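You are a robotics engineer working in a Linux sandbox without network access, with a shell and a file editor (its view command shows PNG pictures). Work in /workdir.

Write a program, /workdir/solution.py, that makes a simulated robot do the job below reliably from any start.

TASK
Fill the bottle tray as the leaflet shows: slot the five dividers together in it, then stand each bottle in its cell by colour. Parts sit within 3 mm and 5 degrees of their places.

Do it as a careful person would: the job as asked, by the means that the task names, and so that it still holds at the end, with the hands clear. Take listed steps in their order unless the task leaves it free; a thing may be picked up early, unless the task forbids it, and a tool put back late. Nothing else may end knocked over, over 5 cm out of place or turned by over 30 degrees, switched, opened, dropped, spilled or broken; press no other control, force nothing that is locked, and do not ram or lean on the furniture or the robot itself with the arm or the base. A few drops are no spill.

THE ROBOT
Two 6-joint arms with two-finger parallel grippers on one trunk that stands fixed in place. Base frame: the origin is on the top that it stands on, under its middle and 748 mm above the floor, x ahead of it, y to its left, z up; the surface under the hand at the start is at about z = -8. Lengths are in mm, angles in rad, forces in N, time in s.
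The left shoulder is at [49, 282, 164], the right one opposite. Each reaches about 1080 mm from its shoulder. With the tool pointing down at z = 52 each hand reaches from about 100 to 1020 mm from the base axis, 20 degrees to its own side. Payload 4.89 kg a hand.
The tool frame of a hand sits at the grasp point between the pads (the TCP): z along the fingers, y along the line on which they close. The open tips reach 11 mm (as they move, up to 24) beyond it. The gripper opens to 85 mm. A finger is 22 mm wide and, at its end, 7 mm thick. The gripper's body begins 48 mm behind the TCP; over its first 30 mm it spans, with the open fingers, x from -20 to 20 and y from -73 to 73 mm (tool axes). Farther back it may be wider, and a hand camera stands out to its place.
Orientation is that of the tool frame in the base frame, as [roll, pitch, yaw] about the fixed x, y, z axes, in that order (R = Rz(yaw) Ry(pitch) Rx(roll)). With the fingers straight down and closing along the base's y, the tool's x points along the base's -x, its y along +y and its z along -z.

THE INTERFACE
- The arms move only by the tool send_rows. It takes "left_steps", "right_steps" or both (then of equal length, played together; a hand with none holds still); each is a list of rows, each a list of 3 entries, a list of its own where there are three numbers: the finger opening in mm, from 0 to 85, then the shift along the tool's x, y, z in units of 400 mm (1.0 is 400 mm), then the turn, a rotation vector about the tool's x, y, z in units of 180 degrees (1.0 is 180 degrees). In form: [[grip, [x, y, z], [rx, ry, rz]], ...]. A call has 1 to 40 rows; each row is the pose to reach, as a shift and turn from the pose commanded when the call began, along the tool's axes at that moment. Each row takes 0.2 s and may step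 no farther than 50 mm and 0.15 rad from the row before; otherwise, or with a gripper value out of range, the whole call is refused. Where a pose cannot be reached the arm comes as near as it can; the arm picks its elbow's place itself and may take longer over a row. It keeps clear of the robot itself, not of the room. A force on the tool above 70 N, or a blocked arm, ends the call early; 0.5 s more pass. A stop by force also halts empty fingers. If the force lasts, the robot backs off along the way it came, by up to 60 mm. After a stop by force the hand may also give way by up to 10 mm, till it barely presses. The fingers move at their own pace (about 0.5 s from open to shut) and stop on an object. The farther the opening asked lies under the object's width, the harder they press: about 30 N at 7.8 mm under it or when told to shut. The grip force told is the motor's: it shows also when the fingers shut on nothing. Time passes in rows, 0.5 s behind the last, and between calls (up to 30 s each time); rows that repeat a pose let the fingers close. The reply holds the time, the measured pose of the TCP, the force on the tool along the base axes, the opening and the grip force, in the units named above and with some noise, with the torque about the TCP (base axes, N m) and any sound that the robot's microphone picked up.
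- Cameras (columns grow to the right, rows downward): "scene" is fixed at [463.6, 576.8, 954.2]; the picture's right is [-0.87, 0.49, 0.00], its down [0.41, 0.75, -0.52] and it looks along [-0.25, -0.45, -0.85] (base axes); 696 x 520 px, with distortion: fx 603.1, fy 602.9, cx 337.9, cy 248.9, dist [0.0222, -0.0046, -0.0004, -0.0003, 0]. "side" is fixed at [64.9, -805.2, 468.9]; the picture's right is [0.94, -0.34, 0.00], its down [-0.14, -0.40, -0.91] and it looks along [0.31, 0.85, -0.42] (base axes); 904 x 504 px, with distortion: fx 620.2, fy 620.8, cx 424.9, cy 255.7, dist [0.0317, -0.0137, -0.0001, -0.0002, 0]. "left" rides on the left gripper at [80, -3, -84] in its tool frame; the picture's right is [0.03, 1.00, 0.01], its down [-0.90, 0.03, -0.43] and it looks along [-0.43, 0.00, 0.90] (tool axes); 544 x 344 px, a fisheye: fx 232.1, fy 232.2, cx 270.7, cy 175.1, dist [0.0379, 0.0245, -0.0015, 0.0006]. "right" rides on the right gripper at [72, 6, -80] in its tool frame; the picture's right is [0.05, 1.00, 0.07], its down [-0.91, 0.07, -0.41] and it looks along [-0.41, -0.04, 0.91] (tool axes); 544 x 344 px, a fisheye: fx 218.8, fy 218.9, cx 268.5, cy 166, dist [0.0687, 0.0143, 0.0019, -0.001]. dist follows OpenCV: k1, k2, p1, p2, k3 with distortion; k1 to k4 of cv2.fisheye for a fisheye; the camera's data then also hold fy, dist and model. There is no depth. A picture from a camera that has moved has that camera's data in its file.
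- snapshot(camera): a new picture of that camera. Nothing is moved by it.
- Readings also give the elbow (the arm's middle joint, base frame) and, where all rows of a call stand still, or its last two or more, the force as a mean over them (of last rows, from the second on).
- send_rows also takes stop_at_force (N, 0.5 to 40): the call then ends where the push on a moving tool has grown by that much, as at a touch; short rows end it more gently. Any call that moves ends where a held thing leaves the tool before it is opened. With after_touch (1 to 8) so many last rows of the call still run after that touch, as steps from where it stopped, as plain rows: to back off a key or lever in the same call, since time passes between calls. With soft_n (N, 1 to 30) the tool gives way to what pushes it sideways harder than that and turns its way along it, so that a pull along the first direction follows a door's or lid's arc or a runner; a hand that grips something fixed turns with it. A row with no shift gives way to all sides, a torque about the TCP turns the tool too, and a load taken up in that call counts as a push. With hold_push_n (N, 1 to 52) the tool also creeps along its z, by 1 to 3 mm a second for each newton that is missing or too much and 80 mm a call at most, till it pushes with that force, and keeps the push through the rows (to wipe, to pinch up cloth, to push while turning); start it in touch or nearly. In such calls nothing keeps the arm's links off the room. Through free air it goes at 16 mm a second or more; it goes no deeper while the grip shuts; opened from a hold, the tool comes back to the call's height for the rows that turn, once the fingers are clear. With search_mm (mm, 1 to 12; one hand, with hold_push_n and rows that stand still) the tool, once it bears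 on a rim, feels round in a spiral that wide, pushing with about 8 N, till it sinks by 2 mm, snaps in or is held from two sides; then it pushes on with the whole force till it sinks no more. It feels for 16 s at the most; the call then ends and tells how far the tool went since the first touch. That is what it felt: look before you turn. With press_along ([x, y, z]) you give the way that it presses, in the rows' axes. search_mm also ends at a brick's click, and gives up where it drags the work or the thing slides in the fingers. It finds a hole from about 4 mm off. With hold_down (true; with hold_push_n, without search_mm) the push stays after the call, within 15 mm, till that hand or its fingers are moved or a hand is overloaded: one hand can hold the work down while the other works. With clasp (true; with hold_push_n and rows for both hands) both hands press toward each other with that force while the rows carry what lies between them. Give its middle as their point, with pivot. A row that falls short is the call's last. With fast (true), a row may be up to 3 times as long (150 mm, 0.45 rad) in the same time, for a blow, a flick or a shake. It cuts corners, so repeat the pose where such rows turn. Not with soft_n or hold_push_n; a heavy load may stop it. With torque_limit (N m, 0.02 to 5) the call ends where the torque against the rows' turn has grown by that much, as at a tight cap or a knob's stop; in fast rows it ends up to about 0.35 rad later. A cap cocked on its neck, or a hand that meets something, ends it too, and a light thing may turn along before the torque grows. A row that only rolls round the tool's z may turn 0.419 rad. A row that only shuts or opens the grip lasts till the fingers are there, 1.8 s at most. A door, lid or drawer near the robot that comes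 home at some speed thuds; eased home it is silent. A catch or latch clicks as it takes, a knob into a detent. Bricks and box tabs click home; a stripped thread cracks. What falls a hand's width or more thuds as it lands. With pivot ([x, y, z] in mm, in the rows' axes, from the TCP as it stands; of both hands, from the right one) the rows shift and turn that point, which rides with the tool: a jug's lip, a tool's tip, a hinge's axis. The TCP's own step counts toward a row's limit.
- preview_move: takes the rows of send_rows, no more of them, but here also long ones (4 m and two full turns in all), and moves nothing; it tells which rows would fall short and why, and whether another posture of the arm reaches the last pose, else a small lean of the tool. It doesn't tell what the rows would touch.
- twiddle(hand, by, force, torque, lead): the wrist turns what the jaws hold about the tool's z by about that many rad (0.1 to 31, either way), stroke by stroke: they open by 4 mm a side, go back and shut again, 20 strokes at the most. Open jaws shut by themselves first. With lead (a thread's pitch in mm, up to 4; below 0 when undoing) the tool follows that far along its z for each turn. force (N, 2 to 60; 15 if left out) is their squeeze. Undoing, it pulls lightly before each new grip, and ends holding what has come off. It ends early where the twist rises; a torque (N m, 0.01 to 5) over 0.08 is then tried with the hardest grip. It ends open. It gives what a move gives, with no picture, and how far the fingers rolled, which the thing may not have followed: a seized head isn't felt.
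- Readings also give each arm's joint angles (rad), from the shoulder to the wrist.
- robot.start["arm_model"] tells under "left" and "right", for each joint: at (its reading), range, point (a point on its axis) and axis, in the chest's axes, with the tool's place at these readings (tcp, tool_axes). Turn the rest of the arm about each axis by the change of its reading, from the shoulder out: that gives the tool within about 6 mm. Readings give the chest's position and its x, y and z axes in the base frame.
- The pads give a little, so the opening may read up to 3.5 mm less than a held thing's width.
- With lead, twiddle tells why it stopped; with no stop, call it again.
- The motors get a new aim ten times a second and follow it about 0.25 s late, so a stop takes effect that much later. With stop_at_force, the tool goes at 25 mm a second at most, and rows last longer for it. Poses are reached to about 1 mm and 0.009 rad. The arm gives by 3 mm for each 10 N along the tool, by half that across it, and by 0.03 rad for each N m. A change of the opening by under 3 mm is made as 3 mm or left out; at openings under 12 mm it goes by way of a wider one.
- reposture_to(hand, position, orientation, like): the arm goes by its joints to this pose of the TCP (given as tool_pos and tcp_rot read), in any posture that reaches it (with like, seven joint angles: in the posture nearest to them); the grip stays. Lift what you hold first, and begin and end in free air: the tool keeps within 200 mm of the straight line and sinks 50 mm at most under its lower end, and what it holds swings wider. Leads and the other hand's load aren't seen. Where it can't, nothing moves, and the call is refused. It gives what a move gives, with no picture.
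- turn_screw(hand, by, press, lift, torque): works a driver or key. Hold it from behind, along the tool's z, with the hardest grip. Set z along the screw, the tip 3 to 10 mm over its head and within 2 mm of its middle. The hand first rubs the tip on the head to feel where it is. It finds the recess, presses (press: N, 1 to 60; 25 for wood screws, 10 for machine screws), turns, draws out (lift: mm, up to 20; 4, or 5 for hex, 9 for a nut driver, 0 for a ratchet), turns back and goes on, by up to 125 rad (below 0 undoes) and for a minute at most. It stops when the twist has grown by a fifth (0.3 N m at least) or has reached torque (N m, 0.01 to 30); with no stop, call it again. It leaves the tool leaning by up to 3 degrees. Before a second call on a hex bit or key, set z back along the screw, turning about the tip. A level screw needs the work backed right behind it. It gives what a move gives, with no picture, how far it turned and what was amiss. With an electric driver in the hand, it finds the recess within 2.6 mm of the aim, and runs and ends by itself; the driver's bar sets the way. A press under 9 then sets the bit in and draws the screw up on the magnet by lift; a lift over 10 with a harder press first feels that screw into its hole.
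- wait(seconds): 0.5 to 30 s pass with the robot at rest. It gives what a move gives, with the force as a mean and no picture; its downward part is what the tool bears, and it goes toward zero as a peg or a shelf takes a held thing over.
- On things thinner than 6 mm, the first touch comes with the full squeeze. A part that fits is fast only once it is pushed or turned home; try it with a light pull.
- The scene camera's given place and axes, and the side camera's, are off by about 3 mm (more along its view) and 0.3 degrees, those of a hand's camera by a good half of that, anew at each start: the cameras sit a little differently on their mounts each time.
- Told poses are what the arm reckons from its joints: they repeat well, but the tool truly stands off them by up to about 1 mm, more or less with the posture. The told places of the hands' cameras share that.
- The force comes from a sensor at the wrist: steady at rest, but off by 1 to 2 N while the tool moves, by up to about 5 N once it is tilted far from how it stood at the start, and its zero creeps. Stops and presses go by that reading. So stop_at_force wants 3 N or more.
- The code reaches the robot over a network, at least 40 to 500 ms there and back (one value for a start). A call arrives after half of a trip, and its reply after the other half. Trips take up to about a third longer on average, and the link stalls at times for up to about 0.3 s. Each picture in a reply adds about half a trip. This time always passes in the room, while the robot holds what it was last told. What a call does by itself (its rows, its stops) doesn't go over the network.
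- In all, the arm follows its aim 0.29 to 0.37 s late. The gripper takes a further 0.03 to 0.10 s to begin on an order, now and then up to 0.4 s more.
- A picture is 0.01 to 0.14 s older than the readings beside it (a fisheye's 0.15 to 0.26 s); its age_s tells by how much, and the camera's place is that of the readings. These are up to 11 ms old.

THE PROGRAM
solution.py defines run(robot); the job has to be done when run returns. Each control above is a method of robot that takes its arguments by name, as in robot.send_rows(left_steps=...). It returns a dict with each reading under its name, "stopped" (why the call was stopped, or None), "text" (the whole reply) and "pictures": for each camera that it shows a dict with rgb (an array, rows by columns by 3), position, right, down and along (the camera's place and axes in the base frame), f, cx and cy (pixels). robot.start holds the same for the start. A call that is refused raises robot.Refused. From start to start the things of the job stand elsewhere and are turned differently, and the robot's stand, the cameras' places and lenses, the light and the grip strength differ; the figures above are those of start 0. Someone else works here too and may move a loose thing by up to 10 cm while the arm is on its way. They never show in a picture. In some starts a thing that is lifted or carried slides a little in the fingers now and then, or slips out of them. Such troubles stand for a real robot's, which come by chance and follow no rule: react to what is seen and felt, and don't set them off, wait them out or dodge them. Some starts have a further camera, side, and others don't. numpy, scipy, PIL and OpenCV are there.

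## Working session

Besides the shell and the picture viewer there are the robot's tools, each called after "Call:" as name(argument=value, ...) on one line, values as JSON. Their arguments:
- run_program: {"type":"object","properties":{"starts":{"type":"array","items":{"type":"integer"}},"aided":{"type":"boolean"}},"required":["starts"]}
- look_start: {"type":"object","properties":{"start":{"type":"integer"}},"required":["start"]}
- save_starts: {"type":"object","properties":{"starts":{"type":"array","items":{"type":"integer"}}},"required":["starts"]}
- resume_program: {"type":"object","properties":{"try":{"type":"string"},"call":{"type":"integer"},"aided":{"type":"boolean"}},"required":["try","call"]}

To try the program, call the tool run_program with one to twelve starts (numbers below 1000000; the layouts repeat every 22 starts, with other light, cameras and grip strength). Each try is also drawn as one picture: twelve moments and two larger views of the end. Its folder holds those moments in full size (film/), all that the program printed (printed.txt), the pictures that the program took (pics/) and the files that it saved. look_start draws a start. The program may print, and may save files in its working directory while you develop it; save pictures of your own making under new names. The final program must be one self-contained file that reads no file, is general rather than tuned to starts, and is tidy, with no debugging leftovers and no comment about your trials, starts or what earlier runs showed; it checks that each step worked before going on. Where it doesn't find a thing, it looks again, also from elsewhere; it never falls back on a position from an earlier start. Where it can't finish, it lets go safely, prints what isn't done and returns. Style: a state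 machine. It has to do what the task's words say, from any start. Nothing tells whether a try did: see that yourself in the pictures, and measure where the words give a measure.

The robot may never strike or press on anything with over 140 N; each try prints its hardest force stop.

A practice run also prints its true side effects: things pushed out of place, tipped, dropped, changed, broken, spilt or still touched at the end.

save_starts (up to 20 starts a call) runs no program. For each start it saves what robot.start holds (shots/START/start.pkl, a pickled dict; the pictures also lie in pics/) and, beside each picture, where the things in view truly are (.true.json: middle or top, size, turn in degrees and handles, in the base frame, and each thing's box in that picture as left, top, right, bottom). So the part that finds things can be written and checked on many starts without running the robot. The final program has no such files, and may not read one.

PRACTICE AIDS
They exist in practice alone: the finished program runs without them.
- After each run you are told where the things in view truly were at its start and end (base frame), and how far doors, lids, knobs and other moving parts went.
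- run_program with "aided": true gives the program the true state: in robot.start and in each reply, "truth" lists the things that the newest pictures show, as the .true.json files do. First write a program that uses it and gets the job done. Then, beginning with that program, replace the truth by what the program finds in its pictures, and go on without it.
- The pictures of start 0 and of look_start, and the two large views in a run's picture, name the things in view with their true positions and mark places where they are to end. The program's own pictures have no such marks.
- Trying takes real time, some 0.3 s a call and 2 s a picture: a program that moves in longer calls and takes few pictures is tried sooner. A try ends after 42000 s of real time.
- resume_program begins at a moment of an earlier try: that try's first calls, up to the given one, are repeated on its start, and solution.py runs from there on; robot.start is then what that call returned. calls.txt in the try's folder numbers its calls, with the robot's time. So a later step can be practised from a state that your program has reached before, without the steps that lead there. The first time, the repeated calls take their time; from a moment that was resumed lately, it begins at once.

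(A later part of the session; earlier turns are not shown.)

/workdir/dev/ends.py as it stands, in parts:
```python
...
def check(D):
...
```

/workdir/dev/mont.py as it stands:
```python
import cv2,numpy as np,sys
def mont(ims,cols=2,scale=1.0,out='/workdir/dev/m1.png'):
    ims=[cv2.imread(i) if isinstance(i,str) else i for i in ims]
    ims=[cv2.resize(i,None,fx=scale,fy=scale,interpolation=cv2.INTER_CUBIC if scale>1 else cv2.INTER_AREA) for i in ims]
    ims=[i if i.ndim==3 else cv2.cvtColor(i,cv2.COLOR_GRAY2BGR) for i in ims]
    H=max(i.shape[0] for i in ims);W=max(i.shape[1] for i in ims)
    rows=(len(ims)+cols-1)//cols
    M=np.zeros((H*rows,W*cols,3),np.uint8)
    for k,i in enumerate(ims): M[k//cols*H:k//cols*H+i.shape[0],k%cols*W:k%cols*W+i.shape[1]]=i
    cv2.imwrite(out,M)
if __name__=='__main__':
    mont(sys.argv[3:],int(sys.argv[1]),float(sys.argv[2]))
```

Call:
run_program(starts=[528,529,530,531,532,535,536,538,539,540], aided=false)

```text
start 528: the program ran to its end; ended at 970 s after 562 calls; force stops 0; side effects: none; picture: runs/050_start528/film.png
truly, at the start (base frame, mm): bottle tray middle [342.0, 88.0, 20.0], turned -79.0 degrees; long divider middle [262.0, 390.0, 32.0], turned 32.0 degrees; short divider middle [228.0, 454.0, 40.0], turned -147.0 degrees; short divider middle [247.0, 423.0, 40.0], turned -147.0 degrees; short divider middle [287.0, 363.0, 40.0], turned -147.0 degrees; short divider middle [306.0, 333.0, 40.0], turned -147.0 degrees; floor polish bottle middle [186.0, -134.0, 49.0], turned -2.0 degrees; floor polish bottle middle [322.0, -357.0, 49.0], turned -33.0 degrees; lemon oil bottle middle [231.0, -98.0, 49.0], turned 43.0 degrees; lemon oil bottle middle [339.0, -94.0, 49.0],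 turned -134.0 degrees; pine wash bottle middle [116.0, 30.0, 49.0], turned -14.0 degrees; pine wash bottle middle [189.0, -355.0, 49.0], turned -32.0 degrees; rinse aid bottle middle [366.0, -156.0, 49.0], turned 24.0 degrees; rinse aid bottle middle [515.0, -182.0, 49.0], turned 11.0 degrees; silver dip bottle middle [392.0, -227.0, 49.0], turned 101.0 degrees; silver dip bottle middle [476.0, -32.0, 49.0], turned 4.0 degrees
truly, at the end (base frame, mm): bottle tray middle [342.0, 89.0, 20.0], turned -79.0 degrees; long divider middle [342.0, 90.0, 28.0], turned 101.0 degrees; short divider middle [327.0, 160.0, 36.0], turned 11.0 degrees; short divider middle [337.0, 113.0, 36.0], turned -169.0 degrees; short divider middle [346.0, 66.0, 36.0], turned -169.0 degrees; short divider middle [356.0, 19.0, 36.0], turned -169.0 degrees; floor polish bottle middle [299.0, 180.0, 53.0], turned 9.0 degrees; floor polish bottle middle [346.0, 189.0, 53.0], turned 46.0 degrees; lemon oil bottle middle [356.0, 141.0, 53.0], turned 51.0 degrees; lemon oil bottle middle [309.0, 132.0, 53.0], turned -100.0 degrees; pine wash bottle middle [318.0, 83.0, 53.0], turned 21.0 degrees; pine wash bottle middle [364.0, 93.0, 53.0], turned 1.0 degrees; rinse aid bottle middle [374.0, 47.0, 53.0], turned 58.0 degrees; rinse aid bottle middle [327.0, 37.0, 53.0], turned 45.0 degrees; silver dip bottle middle [385.0, -1.0, 53.0], turned 135.0 degrees; silver dip bottle middle [337.0, -9.0, 53.0], turned 15.0 degrees
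The tray is filled.

start 529: the program ran to its end; ended at 817 s after 569 calls; force stops 0; side effects: none; picture: runs/050_start529/film.png
truly, at the start (base frame, mm): bottle tray middle [231.0, 122.0, 15.0], turned -46.0 degrees; long divider middle [300.0, 412.0, 27.0], turned -26.0 degrees; short divider middle [331.0, 477.0, 35.0], turned 154.0 degrees; short divider middle [316.0, 445.0, 35.0], turned 154.0 degrees; short divider middle [285.0, 380.0, 35.0], turned 154.0 degrees; short divider middle [269.0, 347.0, 35.0], turned 154.0 degrees; floor polish bottle middle [485.0, -180.0, 44.0], turned -178.0 degrees; floor polish bottle middle [375.0, -194.0, 44.0], turned -72.0 degrees; lemon oil bottle middle [256.0, -180.0, 44.0], turned -18.0 degrees; lemon oil bottle middle [458.0, -52.0, 44.0], turned -12.0 degrees; pine wash bottle middle [314.0, -289.0, 44.0], turned 25.0 degrees; pine wash bottle middle [177.0, -281.0, 44.0], turned -8.0 degrees; rinse aid bottle middle [303.0, -33.0, 44.0], turned -40.0 degrees; rinse aid bottle middle [429.0, -129.0, 44.0], turned -28.0 degrees; silver dip bottle middle [451.0, -279.0, 44.0], turned 25.0 degrees; silver dip bottle middle [222.0, -133.0, 44.0], turned 131.0 degrees
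truly, at the end (base frame, mm): bottle tray middle [231.0, 121.0, 15.0], turned -46.0 degrees; long divider middle [232.0, 121.0, 23.0], turned -46.0 degrees; short divider middle [282.0, 70.0, 31.0], turned 44.0 degrees; short divider middle [248.0, 104.0, 31.0], turned 44.0 degrees; short divider middle [215.0, 139.0, 31.0], turned 45.0 degrees; short divider middle [181.0, 173.0, 31.0], turned 44.0 degrees; floor polish bottle middle [147.0, 174.0, 48.0], turned -134.0 degrees; floor polish bottle middle [182.0, 207.0, 48.0], turned -5.0 degrees; lemon oil bottle middle [215.0, 173.0, 48.0], turned 3.0 degrees; lemon oil bottle middle [179.0, 139.0, 48.0], turned 32.0 degrees; pine wash bottle middle [212.0, 104.0, 48.0], turned 92.0 degrees; pine wash bottle middle [249.0, 137.0, 48.0], turned 36.0 degrees; rinse aid bottle middle [282.0, 102.0, 48.0], turned -18.0 degrees; rinse aid bottle middle [248.0, 70.0, 48.0], turned 17.0 degrees; silver dip bottle middle [281.0, 36.0, 48.0], turned 69.0 degrees; silver dip bottle middle [317.0, 70.0, 48.0], turned 130.0 degrees
The tray is filled.

start 530: the program ran to its end; ended at 1139 s after 810 calls; force stops 0; side effects: none; picture: runs/050_start530/film.png
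truly, at the start (base frame, mm): bottle tray middle [290.0, 118.0, 15.0], turned 21.0 degrees; long divider middle [431.0, 359.0, 27.0], turned -31.0 degrees; short divider middle [486.0, 410.0, 35.0], turned 149.0 degrees; short divider middle [468.0, 379.0, 35.0], turned -31.0 degrees; short divider middle [431.0, 317.0, 35.0], turned 149.0 degrees; short divider middle [413.0, 286.0, 35.0], turned 150.0 degrees; floor polish bottle middle [477.0, -196.0, 44.0], turned -38.0 degrees; floor polish bottle middle [147.0, -305.0, 44.0], turned -131.0 degrees; lemon oil bottle middle [291.0, -44.0, 44.0], turned -113.0 degrees; lemon oil bottle middle [483.0, 25.0, 44.0], turned 97.0 degrees; pine wash bottle middle [202.0, -281.0, 44.0], turned 74.0 degrees; pine wash bottle middle [147.0, -138.0, 44.0], turned -16.0 degrees; rinse aid bottle middle [235.0, -174.0, 44.0], turned -62.0 degrees; rinse aid bottle middle [492.0, -95.0, 44.0], turned 10.0 degrees; silver dip bottle middle [342.0, -222.0, 44.0], turned 97.0 degrees; silver dip bottle middle [418.0, -270.0, 44.0], turned 25.0 degrees
truly, at the end (base frame, mm): bottle tray middle [283.0, 115.0, 15.0], turned 20.0 degrees; long divider middle [283.0, 115.0, 23.0], turned 20.0 degrees; short divider middle [215.0, 90.0, 31.0], turned 110.0 degrees; short divider middle [260.0, 107.0, 31.0], turned -70.0 degrees; short divider middle [305.0, 123.0, 31.0], turned 110.0 degrees; short divider middle [350.0, 140.0, 31.0], turned 110.0 degrees; floor polish bottle middle [364.0, 172.0, 48.0], turned 7.0 degrees; floor polish bottle middle [381.0, 126.0, 48.0], turned -111.0 degrees; lemon oil bottle middle [337.0, 109.0, 48.0], turned -116.0 degrees; lemon oil bottle middle [319.0, 155.0, 48.0], turned 95.0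 degrees; pine wash bottle middle [291.0, 92.0, 48.0], turned 121.0 degrees; pine wash bottle middle [274.0, 138.0, 48.0], turned 7.0 degrees; rinse aid bottle middle [245.0, 78.0, 48.0], turned -42.0 degrees; rinse aid bottle middle [228.0, 121.0, 48.0], turned 53.0 degrees; silver dip bottle middle [202.0, 60.0, 48.0], turned 140.0 degrees; silver dip bottle middle [184.0, 105.0, 48.0], turned 90.0 degrees
put_down: the green bottle had to be put down
The tray is filled.

start 531: the program ran to its end; ended at 896 s after 561 calls; force stops 0; side effects: none; picture: runs/050_start531/film.png
truly, at the start (base frame, mm): bottle tray middle [261.0, 9.0, 21.0], turned -153.0 degrees; long divider middle [254.0, 258.0, 33.0], turned 44.0 degrees; short divider middle [204.0, 310.0, 41.0], turned -136.0 degrees; short divider middle [229.0, 284.0, 41.0], turned -136.0 degrees; short divider middle [279.0, 232.0, 41.0], turned -136.0 degrees; short divider middle [304.0, 206.0, 41.0], turned -136.0 degrees; floor polish bottle middle [439.0, 5.0, 50.0], turned -16.0 degrees; floor polish bottle middle [171.0, -171.0, 50.0], turned 98.0 degrees; lemon oil bottle middle [412.0, -396.0, 50.0], turned 169.0 degrees; lemon oil bottle middle [360.0, -281.0, 50.0], turned -12.0 degrees; pine wash bottle middle [163.0, -252.0, 50.0], turned 162.0 degrees; pine wash bottle middle [249.0, -139.0, 50.0], turned -19.0 degrees; rinse aid bottle middle [438.0, -106.0, 50.0], turned 46.0 degrees; rinse aid bottle middle [303.0, -274.0, 50.0], turned 6.0 degrees; silver dip bottle middle [352.0, -89.0, 50.0], turned 18.0 degrees; silver dip bottle middle [508.0, -184.0, 50.0], turned 163.0 degrees
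truly, at the end (base frame, mm): bottle tray middle [262.0, 8.0, 21.0], turned -153.0 degrees; long divider middle [262.0, 8.0, 29.0], turned 27.0 degrees; short divider middle [326.0, 41.0, 37.0], turned -63.0 degrees; short divider middle [283.0, 19.0, 37.0], turned -63.0 degrees; short divider middle [241.0, -3.0, 37.0], turned 117.0 degrees; short divider middle [198.0, -24.0, 37.0], turned 117.0 degrees; floor polish bottle middle [337.0, 73.0, 54.0], turned -12.0 degrees; floor polish bottle middle [359.0, 32.0, 54.0], turned 102.0 degrees; lemon oil bottle middle [294.0, 53.0, 54.0], turned -120.0 degrees; lemon oil bottle middle [316.0, 10.0, 54.0], turned 38.0 degrees; pine wash bottle middle [273.0, -14.0, 54.0], turned 167.0 degrees; pine wash bottle middle [250.0, 30.0, 54.0], turned 8.0 degrees; rinse aid bottle middle [208.0, 8.0, 54.0], turned 73.0 degrees; rinse aid bottle middle [229.0, -35.0, 54.0], turned 56.0 degrees; silver dip bottle middle [188.0, -56.0, 54.0], turned 45.0 degrees; silver dip bottle middle [166.0, -13.0, 54.0], turned -147.0 degrees
The tray is filled.

start 532: the program ran to its end; ended at 1042 s after 566 calls; force stops 0; side effects: none; picture: runs/050_start532/film.png
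truly, at the start (base frame, mm): bottle tray middle [280.0, 155.0, 19.0], turned 154.0 degrees; long divider middle [313.0, 385.0, 31.0], turned -22.0 degrees; short divider middle [340.0, 451.0, 39.0], turned 158.0 degrees; short divider middle [327.0, 418.0, 39.0], turned 158.0 degrees; short divider middle [300.0, 351.0, 39.0], turned 158.0 degrees; short divider middle [286.0, 318.0, 39.0], turned -21.0 degrees; floor polish bottle middle [368.0, -230.0, 48.0], turned -10.0 degrees; floor polish bottle middle [216.0, 28.0, 48.0], turned 61.0 degrees; lemon oil bottle middle [193.0, -46.0, 48.0], turned -103.0 degrees; lemon oil bottle middle [443.0, 29.0, 48.0], turned -154.0 degrees; pine wash bottle middle [421.0, -72.0, 48.0], turned 1.0 degrees; pine wash bottle middle [52.0, -165.0, 48.0], turned 133.0 degrees; rinse aid bottle middle [171.0, -291.0, 48.0], turned -66.0 degrees; rinse aid bottle middle [189.0, -149.0, 48.0], turned -11.0 degrees; silver dip bottle middle [321.0, -30.0, 48.0], turned 9.0 degrees; silver dip bottle middle [368.0, -156.0, 48.0], turned 134.0 degrees
truly, at the end (base frame, mm): bottle tray middle [280.0, 155.0, 19.0], turned 154.0 degrees; long divider middle [279.0, 154.0, 27.0], turned -26.0 degrees; short divider middle [344.0, 123.0, 35.0], turned 65.0 degrees; short divider middle [301.0, 144.0, 35.0], turned 65.0 degrees; short divider middle [258.0, 165.0, 35.0], turned 65.0 degrees; short divider middle [214.0, 185.0, 35.0], turned -115.0 degrees; floor polish bottle middle [204.0, 218.0, 52.0], turned 54.0 degrees; floor polish bottle middle [182.0, 174.0, 52.0], turned 80.0 degrees; lemon oil bottle middle [247.0, 198.0, 52.0], turned -107.0 degrees; lemon oil bottle middle [226.0, 153.0, 52.0], turned -158.0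 degrees; pine wash bottle middle [269.0, 133.0, 52.0], turned 24.0 degrees; pine wash bottle middle [291.0, 176.0, 52.0], turned 130.0 degrees; rinse aid bottle middle [333.0, 153.0, 52.0], turned -46.0 degrees; rinse aid bottle middle [312.0, 112.0, 52.0], turned 8.0 degrees; silver dip bottle middle [357.0, 92.0, 52.0], turned 6.0 degrees; silver dip bottle middle [378.0, 134.0, 52.0], turned 153.0 degrees
The tray is filled.

start 535: the program ran to its end; ended at 808 s after 562 calls; force stops 0; side effects: none; picture: runs/050_start535/film.png
truly, at the start (base frame, mm): bottle tray middle [280.0, -126.0, 17.0], turned 12.0 degrees; long divider middle [374.0, 190.0, 29.0], turned 10.0 degrees; short divider middle [361.0, 261.0, 37.0], turned -170.0 degrees; short divider middle [367.0, 226.0, 37.0], turned -170.0 degrees; short divider middle [380.0, 155.0, 37.0], turned -170.0 degrees; short divider middle [386.0, 119.0, 37.0], turned -170.0 degrees; floor polish bottle middle [475.0, -253.0, 46.0], turned -62.0 degrees; floor polish bottle middle [278.0, -470.0, 46.0], turned 23.0 degrees; lemon oil bottle middle [550.0, -385.0, 46.0], turned 145.0 degrees; lemon oil bottle middle [326.0, -222.0, 46.0], turned 113.0 degrees; pine wash bottle middle [452.0, -163.0, 46.0], turned 24.0 degrees; pine wash bottle middle [281.0, -373.0, 46.0], turned 32.0 degrees; rinse aid bottle middle [162.0, -310.0, 46.0], turned 122.0 degrees; rinse aid bottle middle [276.0, -539.0, 46.0], turned -27.0 degrees; silver dip bottle middle [400.0, -279.0, 46.0], turned 89.0 degrees; silver dip bottle middle [127.0, -191.0, 46.0], turned 16.0 degrees
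truly, at the end (base frame, mm): bottle tray middle [281.0, -129.0, 17.0], turned 13.0 degrees; long divider middle [281.0, -129.0, 25.0], turned 13.0 degrees; short divider middle [351.0, -113.0, 33.0], turned 103.0 degrees; short divider middle [305.0, -124.0, 33.0], turned 103.0 degrees; short divider middle [258.0, -135.0, 33.0], turned 103.0 degrees; short divider middle [211.0, -145.0, 33.0], turned 103.0 degrees; floor polish bottle middle [370.0, -84.0, 50.0], turned -27.0 degrees; floor polish bottle middle [381.0, -132.0, 50.0], turned 103.0 degrees; lemon oil bottle middle [323.0, -95.0, 50.0], turned -157.0 degrees; lemon oil bottle middle [333.0, -141.0, 50.0], turned 125.0 degrees; pine wash bottle middle [275.0, -107.0, 50.0], turned 37.0 degrees; pine wash bottle middle [287.0, -152.0, 50.0], turned 90.0 degrees; rinse aid bottle middle [240.0, -164.0, 50.0], turned 135.0 degrees; rinse aid bottle middle [228.0, -117.0, 50.0], turned 75.0 degrees; silver dip bottle middle [183.0, -127.0, 50.0], turned 124.0 degrees; silver dip bottle middle [193.0, -174.0, 50.0], turned 6.0 degrees
The tray is filled.

start 536: the program ran to its end; ended at 912 s after 601 calls; force stops 0; side effects: none; picture: runs/050_start536/film.png
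truly, at the start (base frame, mm): bottle tray middle [226.0, 80.0, 19.0], turned 176.0 degrees; long divider middle [329.0, 308.0, 31.0], turned -18.0 degrees; short divider middle [351.0, 377.0, 39.0], turned 162.0 degrees; short divider middle [340.0, 342.0, 39.0], turned 162.0 degrees; short divider middle [318.0, 274.0, 39.0], turned 162.0 degrees; short divider middle [307.0, 240.0, 39.0], turned 162.0 degrees; floor polish bottle middle [283.0, -282.0, 48.0], turned -1.0 degrees; floor polish bottle middle [241.0, -36.0, 48.0], turned -71.0 degrees; lemon oil bottle middle [390.0, -177.0, 48.0], turned -22.0 degrees; lemon oil bottle middle [488.0, -174.0, 48.0], turned 1.0 degrees; pine wash bottle middle [303.0, -107.0, 48.0], turned -84.0 degrees; pine wash bottle middle [158.0, -313.0, 48.0], turned -92.0 degrees; rinse aid bottle middle [424.0, 14.0, 48.0], turned 29.0 degrees; rinse aid bottle middle [416.0, -61.0, 48.0], turned 45.0 degrees; silver dip bottle middle [121.0, -67.0, 48.0], turned 22.0 degrees; silver dip bottle middle [178.0, -177.0, 48.0], turned -5.0 degrees
truly, at the end (base frame, mm): bottle tray middle [227.0, 79.0, 19.0], turned 175.0 degrees; long divider middle [228.0, 78.0, 27.0], turned -5.0 degrees; short divider middle [204.0, 81.0, 35.0], turned 85.0 degrees; short divider middle [156.0, 85.0, 35.0], turned 85.0 degrees; short divider middle [252.0, 77.0, 35.0], turned 85.0 degrees; short divider middle [299.0, 73.0, 35.0], turned 85.0 degrees; floor polish bottle middle [134.0, 111.0, 52.0], turned 61.0 degrees; floor polish bottle middle [129.0, 64.0, 52.0], turned -53.0 degrees; lemon oil bottle middle [183.0, 107.0, 52.0], turned 18.0 degrees; lemon oil bottle middle [178.0, 59.0, 52.0], turned 41.0 degrees; pine wash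 bottle middle [226.0, 56.0, 52.0], turned -66.0 degrees; pine wash bottle middle [230.0, 103.0, 52.0], turned -74.0 degrees; rinse aid bottle middle [274.0, 50.0, 52.0], turned 24.0 degrees; rinse aid bottle middle [278.0, 99.0, 52.0], turned 64.0 degrees; silver dip bottle middle [322.0, 47.0, 52.0], turned 18.0 degrees; silver dip bottle middle [325.0, 94.0, 52.0], turned 13.0 degrees
The tray is filled.

start 538: the program ran to its end; ended at 1136 s after 618 calls; force stops 0; side effects: none; picture: runs/050_start538/film.png
truly, at the start (base frame, mm): bottle tray middle [266.0, 131.0, 15.0], turned -95.0 degrees; long divider middle [294.0, 427.0, 27.0], turned -24.0 degrees; short divider middle [322.0, 493.0, 35.0], turned 156.0 degrees; short divider middle [308.0, 460.0, 35.0], turned 156.0 degrees; short divider middle [279.0, 394.0, 35.0], turned 156.0 degrees; short divider middle [265.0, 361.0, 35.0], turned 156.0 degrees; floor polish bottle middle [329.0, -211.0, 44.0], turned -177.0 degrees; floor polish bottle middle [253.0, -45.0, 44.0], turned -162.0 degrees; lemon oil bottle middle [406.0, -215.0, 44.0], turned 120.0 degrees; lemon oil bottle middle [134.0, -157.0, 44.0], turned -79.0 degrees; pine wash bottle middle [228.0, -106.0, 44.0], turned -163.0 degrees; pine wash bottle middle [133.0, -12.0, 44.0], turned -10.0 degrees; rinse aid bottle middle [557.0, -27.0, 44.0], turned 134.0 degrees; rinse aid bottle middle [370.0, 74.0, 44.0], turned -148.0 degrees; silver dip bottle middle [384.0, -152.0, 44.0], turned 14.0 degrees; silver dip bottle middle [389.0, -291.0, 44.0], turned -109.0 degrees
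truly, at the end (base frame, mm): bottle tray middle [267.0, 129.0, 15.0], turned -95.0 degrees; long divider middle [267.0, 129.0, 23.0], turned -95.0 degrees; short divider middle [262.0, 57.0, 31.0], turned -5.0 degrees; short divider middle [265.0, 105.0, 31.0], turned 176.0 degrees; short divider middle [269.0, 153.0, 31.0], turned -4.0 degrees; short divider middle [273.0, 201.0, 31.0], turned -4.0 degrees; floor polish bottle middle [299.0, 223.0, 48.0], turned -137.0 degrees; floor polish bottle middle [252.0, 226.0, 48.0], turned -145.0 degrees; lemon oil bottle middle [248.0, 179.0, 48.0], turned 161.0 degrees; lemon oil bottle middle [296.0, 175.0, 48.0], turned -61.0 degrees; pine wash bottle middle [243.0, 131.0, 48.0], turned 159.0 degrees; pine wash bottle middle [292.0, 128.0, 48.0], turned -15.0 degrees; rinse aid bottle middle [241.0, 82.0, 48.0], turned 152.0 degrees; rinse aid bottle middle [287.0, 80.0, 48.0], turned -153.0 degrees; silver dip bottle middle [235.0, 36.0, 48.0], turned 30.0 degrees; silver dip bottle middle [284.0, 33.0, 48.0], turned -69.0 degrees
carry: stopped in row 5 (right hand): the held thing left the tool; the commanded pose is now the measured one
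The tray is filled.

start 539: the program ran to its end; ended at 793 s after 560 calls; force stops 0; side effects: none; picture: runs/050_start539/film.png
truly, at the start (base frame, mm): bottle tray middle [256.0, 18.0, 22.0], turned 8.0 degrees; long divider middle [225.0, 244.0, 34.0], turned 43.0 degrees; short divider middle [177.0, 297.0, 42.0], turned -137.0 degrees; short divider middle [201.0, 271.0, 42.0], turned -137.0 degrees; short divider middle [250.0, 218.0, 42.0], turned -137.0 degrees; short divider middle [274.0, 191.0, 42.0], turned -137.0 degrees; floor polish bottle middle [399.0, -324.0, 51.0], turned -41.0 degrees; floor polish bottle middle [489.0, 15.0, 51.0], turned 143.0 degrees; lemon oil bottle middle [269.0, -280.0, 51.0], turned -53.0 degrees; lemon oil bottle middle [209.0, -286.0, 51.0], turned 16.0 degrees; pine wash bottle middle [604.0, -119.0, 51.0], turned -16.0 degrees; pine wash bottle middle [504.0, -146.0, 51.0], turned -7.0 degrees; rinse aid bottle middle [414.0, -201.0, 51.0], turned 5.0 degrees; rinse aid bottle middle [432.0, -113.0, 51.0], turned 45.0 degrees; silver dip bottle middle [374.0, -128.0, 51.0], turned -4.0 degrees; silver dip bottle middle [255.0, -149.0, 51.0], turned 9.0 degrees
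truly, at the end (base frame, mm): bottle tray middle [257.0, 17.0, 22.0], turned 8.0 degrees; long divider middle [258.0, 18.0, 30.0], turned 8.0 degrees; short divider middle [329.0, 27.0, 38.0], turned 97.0 degrees; short divider middle [281.0, 21.0, 38.0], turned -82.0 degrees; short divider middle [234.0, 14.0, 38.0], turned 98.0 degrees; short divider middle [186.0, 8.0, 38.0], turned 98.0 degrees; floor polish bottle middle [356.0, 6.0, 55.0], turned 12.0 degrees; floor polish bottle middle [350.0, 53.0, 55.0], turned 128.0 degrees; lemon oil bottle middle [302.0, 49.0, 55.0], turned -23.0 degrees; lemon oil bottle middle [309.0, -1.0, 55.0], turned 69.0 degrees; pine wash bottle middle [255.0, 42.0, 55.0], turned 14.0 degrees; pine wash bottle middle [261.0, -7.0, 55.0], turned 24.0 degrees; rinse aid bottle middle [213.0, -12.0, 55.0], turned 35.0 degrees; rinse aid bottle middle [207.0, 36.0, 55.0], turned 75.0 degrees; silver dip bottle middle [158.0, 29.0, 55.0], turned 25.0 degrees; silver dip bottle middle [165.0, -18.0, 55.0], turned 40.0 degrees
The tray is filled.

start 540: the program ran to its end; ended at 889 s after 595 calls; force stops 0; side effects: none; picture: runs/050_start540/film.png
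truly, at the start (base frame, mm): bottle tray middle [256.0, 85.0, 23.0], turned -93.0 degrees; long divider middle [301.0, 351.0, 35.0], turned -15.0 degrees; short divider middle [319.0, 421.0, 43.0], turned 166.0 degrees; short divider middle [310.0, 386.0, 43.0], turned 165.0 degrees; short divider middle [292.0, 316.0, 43.0], turned 165.0 degrees; short divider middle [283.0, 281.0, 43.0], turned 165.0 degrees; floor polish bottle middle [462.0, -236.0, 52.0], turned -38.0 degrees; floor polish bottle middle [404.0, -198.0, 52.0], turned 13.0 degrees; lemon oil bottle middle [490.0, -101.0, 52.0], turned -148.0 degrees; lemon oil bottle middle [127.0, -136.0, 52.0], turned -174.0 degrees; pine wash bottle middle [404.0, -132.0, 52.0], turned -94.0 degrees; pine wash bottle middle [446.0, -28.0, 52.0], turned 116.0 degrees; rinse aid bottle middle [276.0, -288.0, 52.0], turned -102.0 degrees; rinse aid bottle middle [253.0, -108.0, 52.0], turned -110.0 degrees; silver dip bottle middle [122.0, -51.0, 52.0], turned 67.0 degrees; silver dip bottle middle [325.0, -209.0, 52.0], turned 7.0 degrees
truly, at the end (base frame, mm): bottle tray middle [257.0, 85.0, 23.0], turned -93.0 degrees; long divider middle [257.0, 85.0, 31.0], turned -93.0 degrees; short divider middle [256.0, 61.0, 39.0], turned 178.0 degrees; short divider middle [261.0, 157.0, 39.0], turned -3.0 degrees; short divider middle [258.0, 109.0, 39.0], turned -3.0 degrees; short divider middle [254.0, 13.0, 39.0], turned -2.0 degrees; floor polish bottle middle [237.0, 182.0, 56.0], turned 4.0 degrees; floor polish bottle middle [286.0, 179.0, 56.0], turned 55.0 degrees; lemon oil bottle middle [235.0, 135.0, 56.0], turned -105.0 degrees; lemon oil bottle middle [282.0, 133.0, 56.0], turned -172.0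 degrees; pine wash bottle middle [279.0, 83.0, 56.0], turned -75.0 degrees; pine wash bottle middle [231.0, 87.0, 56.0], turned 136.0 degrees; rinse aid bottle middle [277.0, 36.0, 56.0], turned -59.0 degrees; rinse aid bottle middle [230.0, 39.0, 56.0], turned -91.0 degrees; silver dip bottle middle [228.0, -9.0, 56.0], turned 64.0 degrees; silver dip bottle middle [277.0, -12.0, 56.0], turned 27.0 degrees
lift: stopped in row 4 (right hand): the held thing left the tool; the commanded pose is now the measured one
The tray is filled.
```

View /workdir/dev/m1.png

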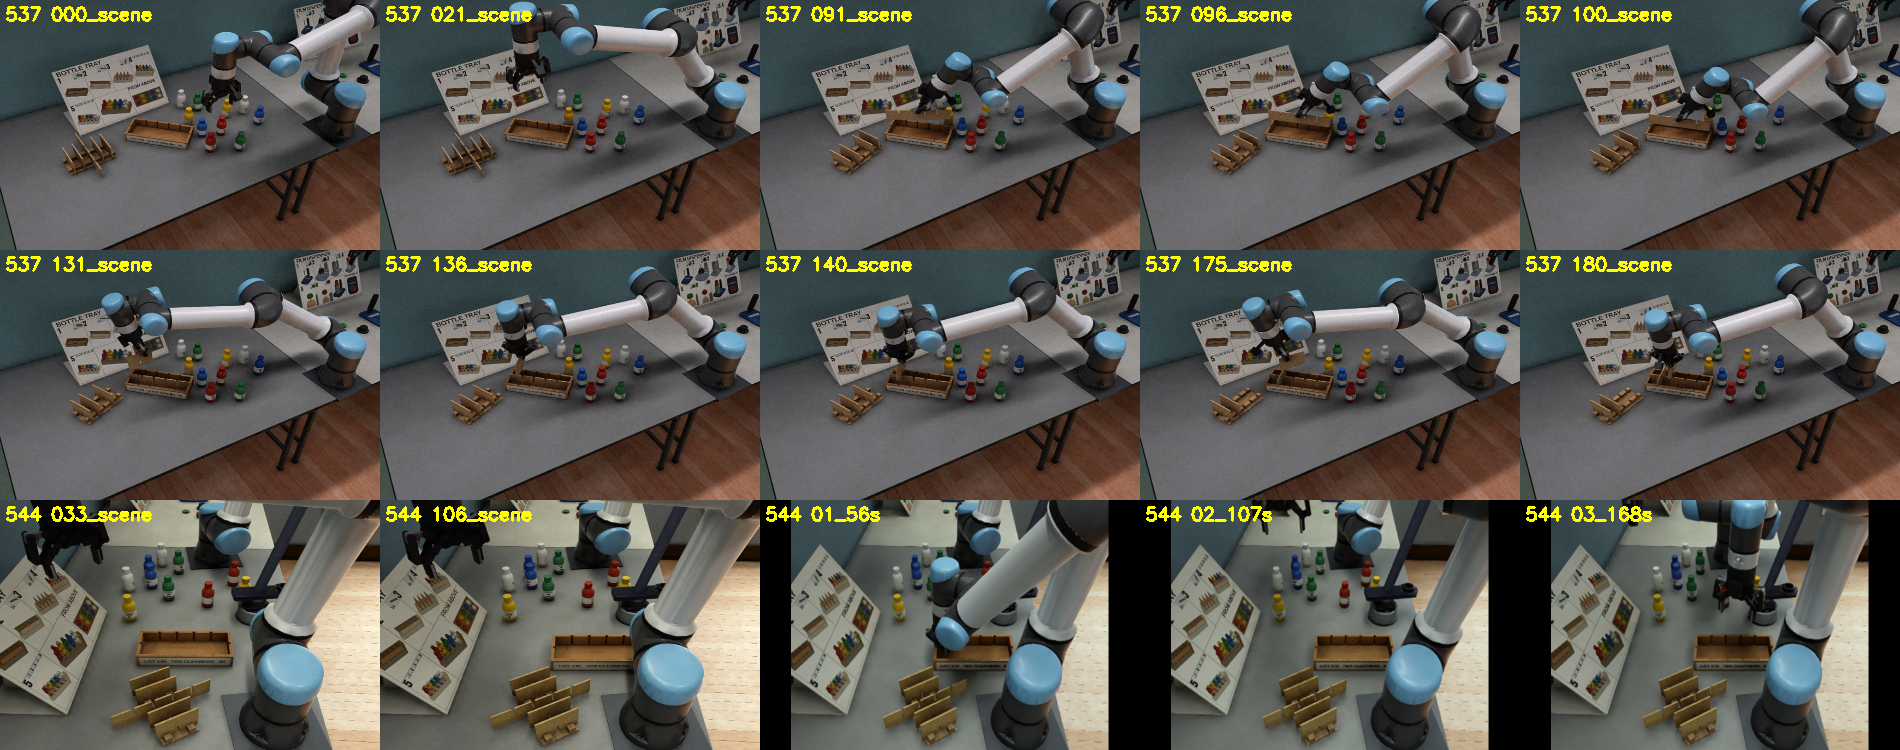

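```bash
cd /workdir/dev; python - <<'E'
from ends import check
check('''
528|342 89 -79|342 90 101|327 160 11,337 113 -169,346 66 -169,356 19 -169|299 180,346 189,356 141,309 132,318 83,364 93,374 47,327 37,385 -1,337 -9
529|231 121 -46|232 121 -46|282 70 44,248 104 44,215 139 45,181 173 44|147 174,182 207,215 173,179 139,212 104,249 137,282 102,248 70,281 36,317 70
530|283 115 20|283 115 20|215 90 110,260 107 -70,305 123 110,350 140 110|364 172,381 126,337 109,319 155,291 92,274 138,245 78,228 121,202 60,184 105
531|262 8 -153|262 8 27|326 41 -63,283 19 -63,241 -3 117,198 -24 117|337 73,359 32,294 53,316 10,273 -14,250 30,208 8,229 -35,188 -56,166 -13
532|280 155 154|279 154 -26|344 123 65,301 144 65,258 165 65,214 185 -115|204 218,182 174,247 198,226 153,269 133,291 176,333 153,312 112,357 92,378 134
535|281 -129 13|281 -129 13|351 -113 103,305 -124 103,258 -135 103,211 -145 103|370 -84,381 -132,323 -95,333 -141,275 -107,287 -152,240 -164,228 -117,183 -127,193 -174
536|227 79 175|228 78 -5|204 81 85,156 85 85,252 77 85,299 73 85|134 111,129 64,183 107,178 59,226 56,230 103,274 50,278 99,322 47,325 94
538|267 129 -95|267 129 -95|262 57 -5,265 105 176,269 153 -4,273 201 -4|299 223,252 226,248 179,296 175,243 131,292 128,241 82,287 80,235 36,284 33
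539|257 17 8|258 18 8|329 27 97,281 21 -82,234 14 98,186 8 98|356 6,350 53,302 49,309 -1,255 42,261 -7,213 -12,207 36,158 29,165 -18
540|257 85 -93|257 85 -93|256 61 178,261 157 -3,258 109 -3,254 13 -2|237 182,286 179,235 135,282 133,279 83,231 87,277 36,230 39,228 -9,277 -12
''')
import glob,cv2
from mont import mont
ims=[]
for r in sorted(glob.glob('../runs/050_*')):
    im=cv2.resize(cv2.imread(sorted(glob.glob(r+'/film/*'))[-1]),(380,270)); cv2.putText(im,r[-3:],(5,20),0,0.7,(0,255,255),2); ims.append(im)
for r in sorted(glob.glob('../runs/050_*')):
    fs=sorted([f for f in glob.glob(r+'/pics/*.png') if 'left' in f or 'right' in f],key=lambda f:int(f.split('/')[-1].split('_')[0]))
    im=cv2.resize(cv2.imread(fs[-2]),(380,270)); cv2.putText(im,r[-3:],(5,20),0,0.7,(0,255,255),2); ims.append(im)
mont(ims,5,out='/workdir/dev/m2.png')
E
cd ..; md5sum solution.py runs/050_start540/solution.py runs/049_start533/solution.py; grep -n "open(\|pickle\|truth\|import " solution.py
```

```text
528 dividers 1.3 mm 0 deg, bottles 1.8 mm, order True
529 dividers 1.3 mm 1 deg, bottles 2.5 mm, order True
530 dividers 0.8 mm 0 deg, bottles 2.3 mm, order True
531 dividers 0.7 mm 0 deg, bottles 1.9 mm, order True
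532 dividers 2.0 mm 1 deg, bottles 2.6 mm, order True
535 dividers 0.7 mm 0 deg, bottles 1.6 mm, order True
536 dividers 1.4 mm 0 deg, bottles 1.7 mm, order True
538 dividers 1.3 mm 1 deg, bottles 2.4 mm, order True
539 dividers 1.4 mm 1 deg, bottles 2.1 mm, order True
540 dividers 0.8 mm 1 deg, bottles 2.2 mm, order True
ad0ddff29207e323be8406c6f79d50d3  solution.py
ad0ddff29207e323be8406c6f79d50d3  runs/050_start540/solution.py
ad0ddff29207e323be8406c6f79d50d3  runs/049_start533/solution.py
8:import itertools
10:import cv2
11:import numpy as np
12:from scipy import ndimage
13:from scipy.spatial.transform import Rotation
```

View /workdir/dev/m2.png

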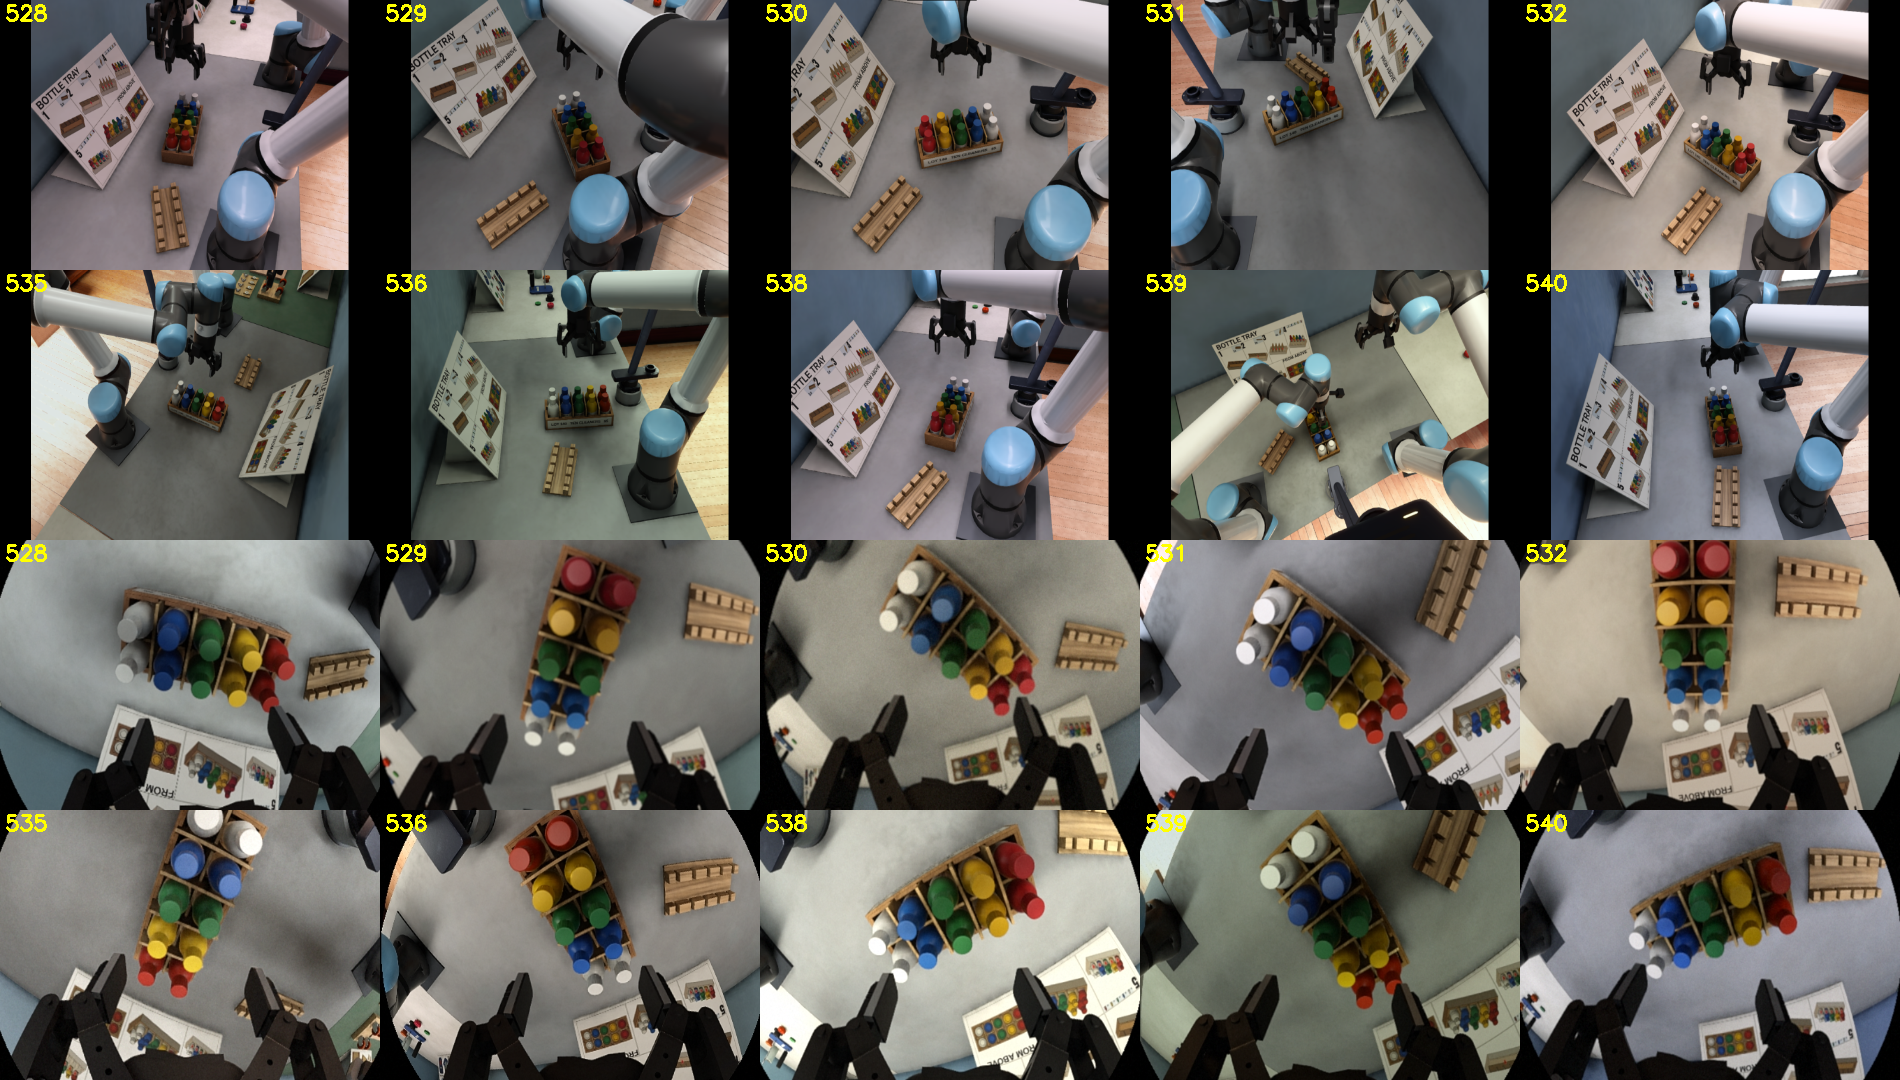

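```bash
cd /workdir; grep -c "left the tool" runs/049_*/printed.txt runs/050_*/printed.txt | grep -v ":0"; cat runs/049_*/printed.txt runs/050_*/printed.txt | sed 's/stopped in row.*hand): //; s/;.*//' | sort | uniq -c
```

```text
runs/049_start533/printed.txt:1
runs/049_start534/printed.txt:2
runs/049_start537/printed.txt:2
runs/049_start545/printed.txt:1
runs/049_start546/printed.txt:1
runs/050_start538/printed.txt:1
runs/050_start540/printed.txt:1
     22 The tray is filled.
      1 approach: the short divider is not where it was
      1 calibrate: the pictures do not agree on where the tray is
      5 carry: the held thing left the tool
      4 lift: the held thing left the tool
      1 put_down: the green bottle had to be put down
```

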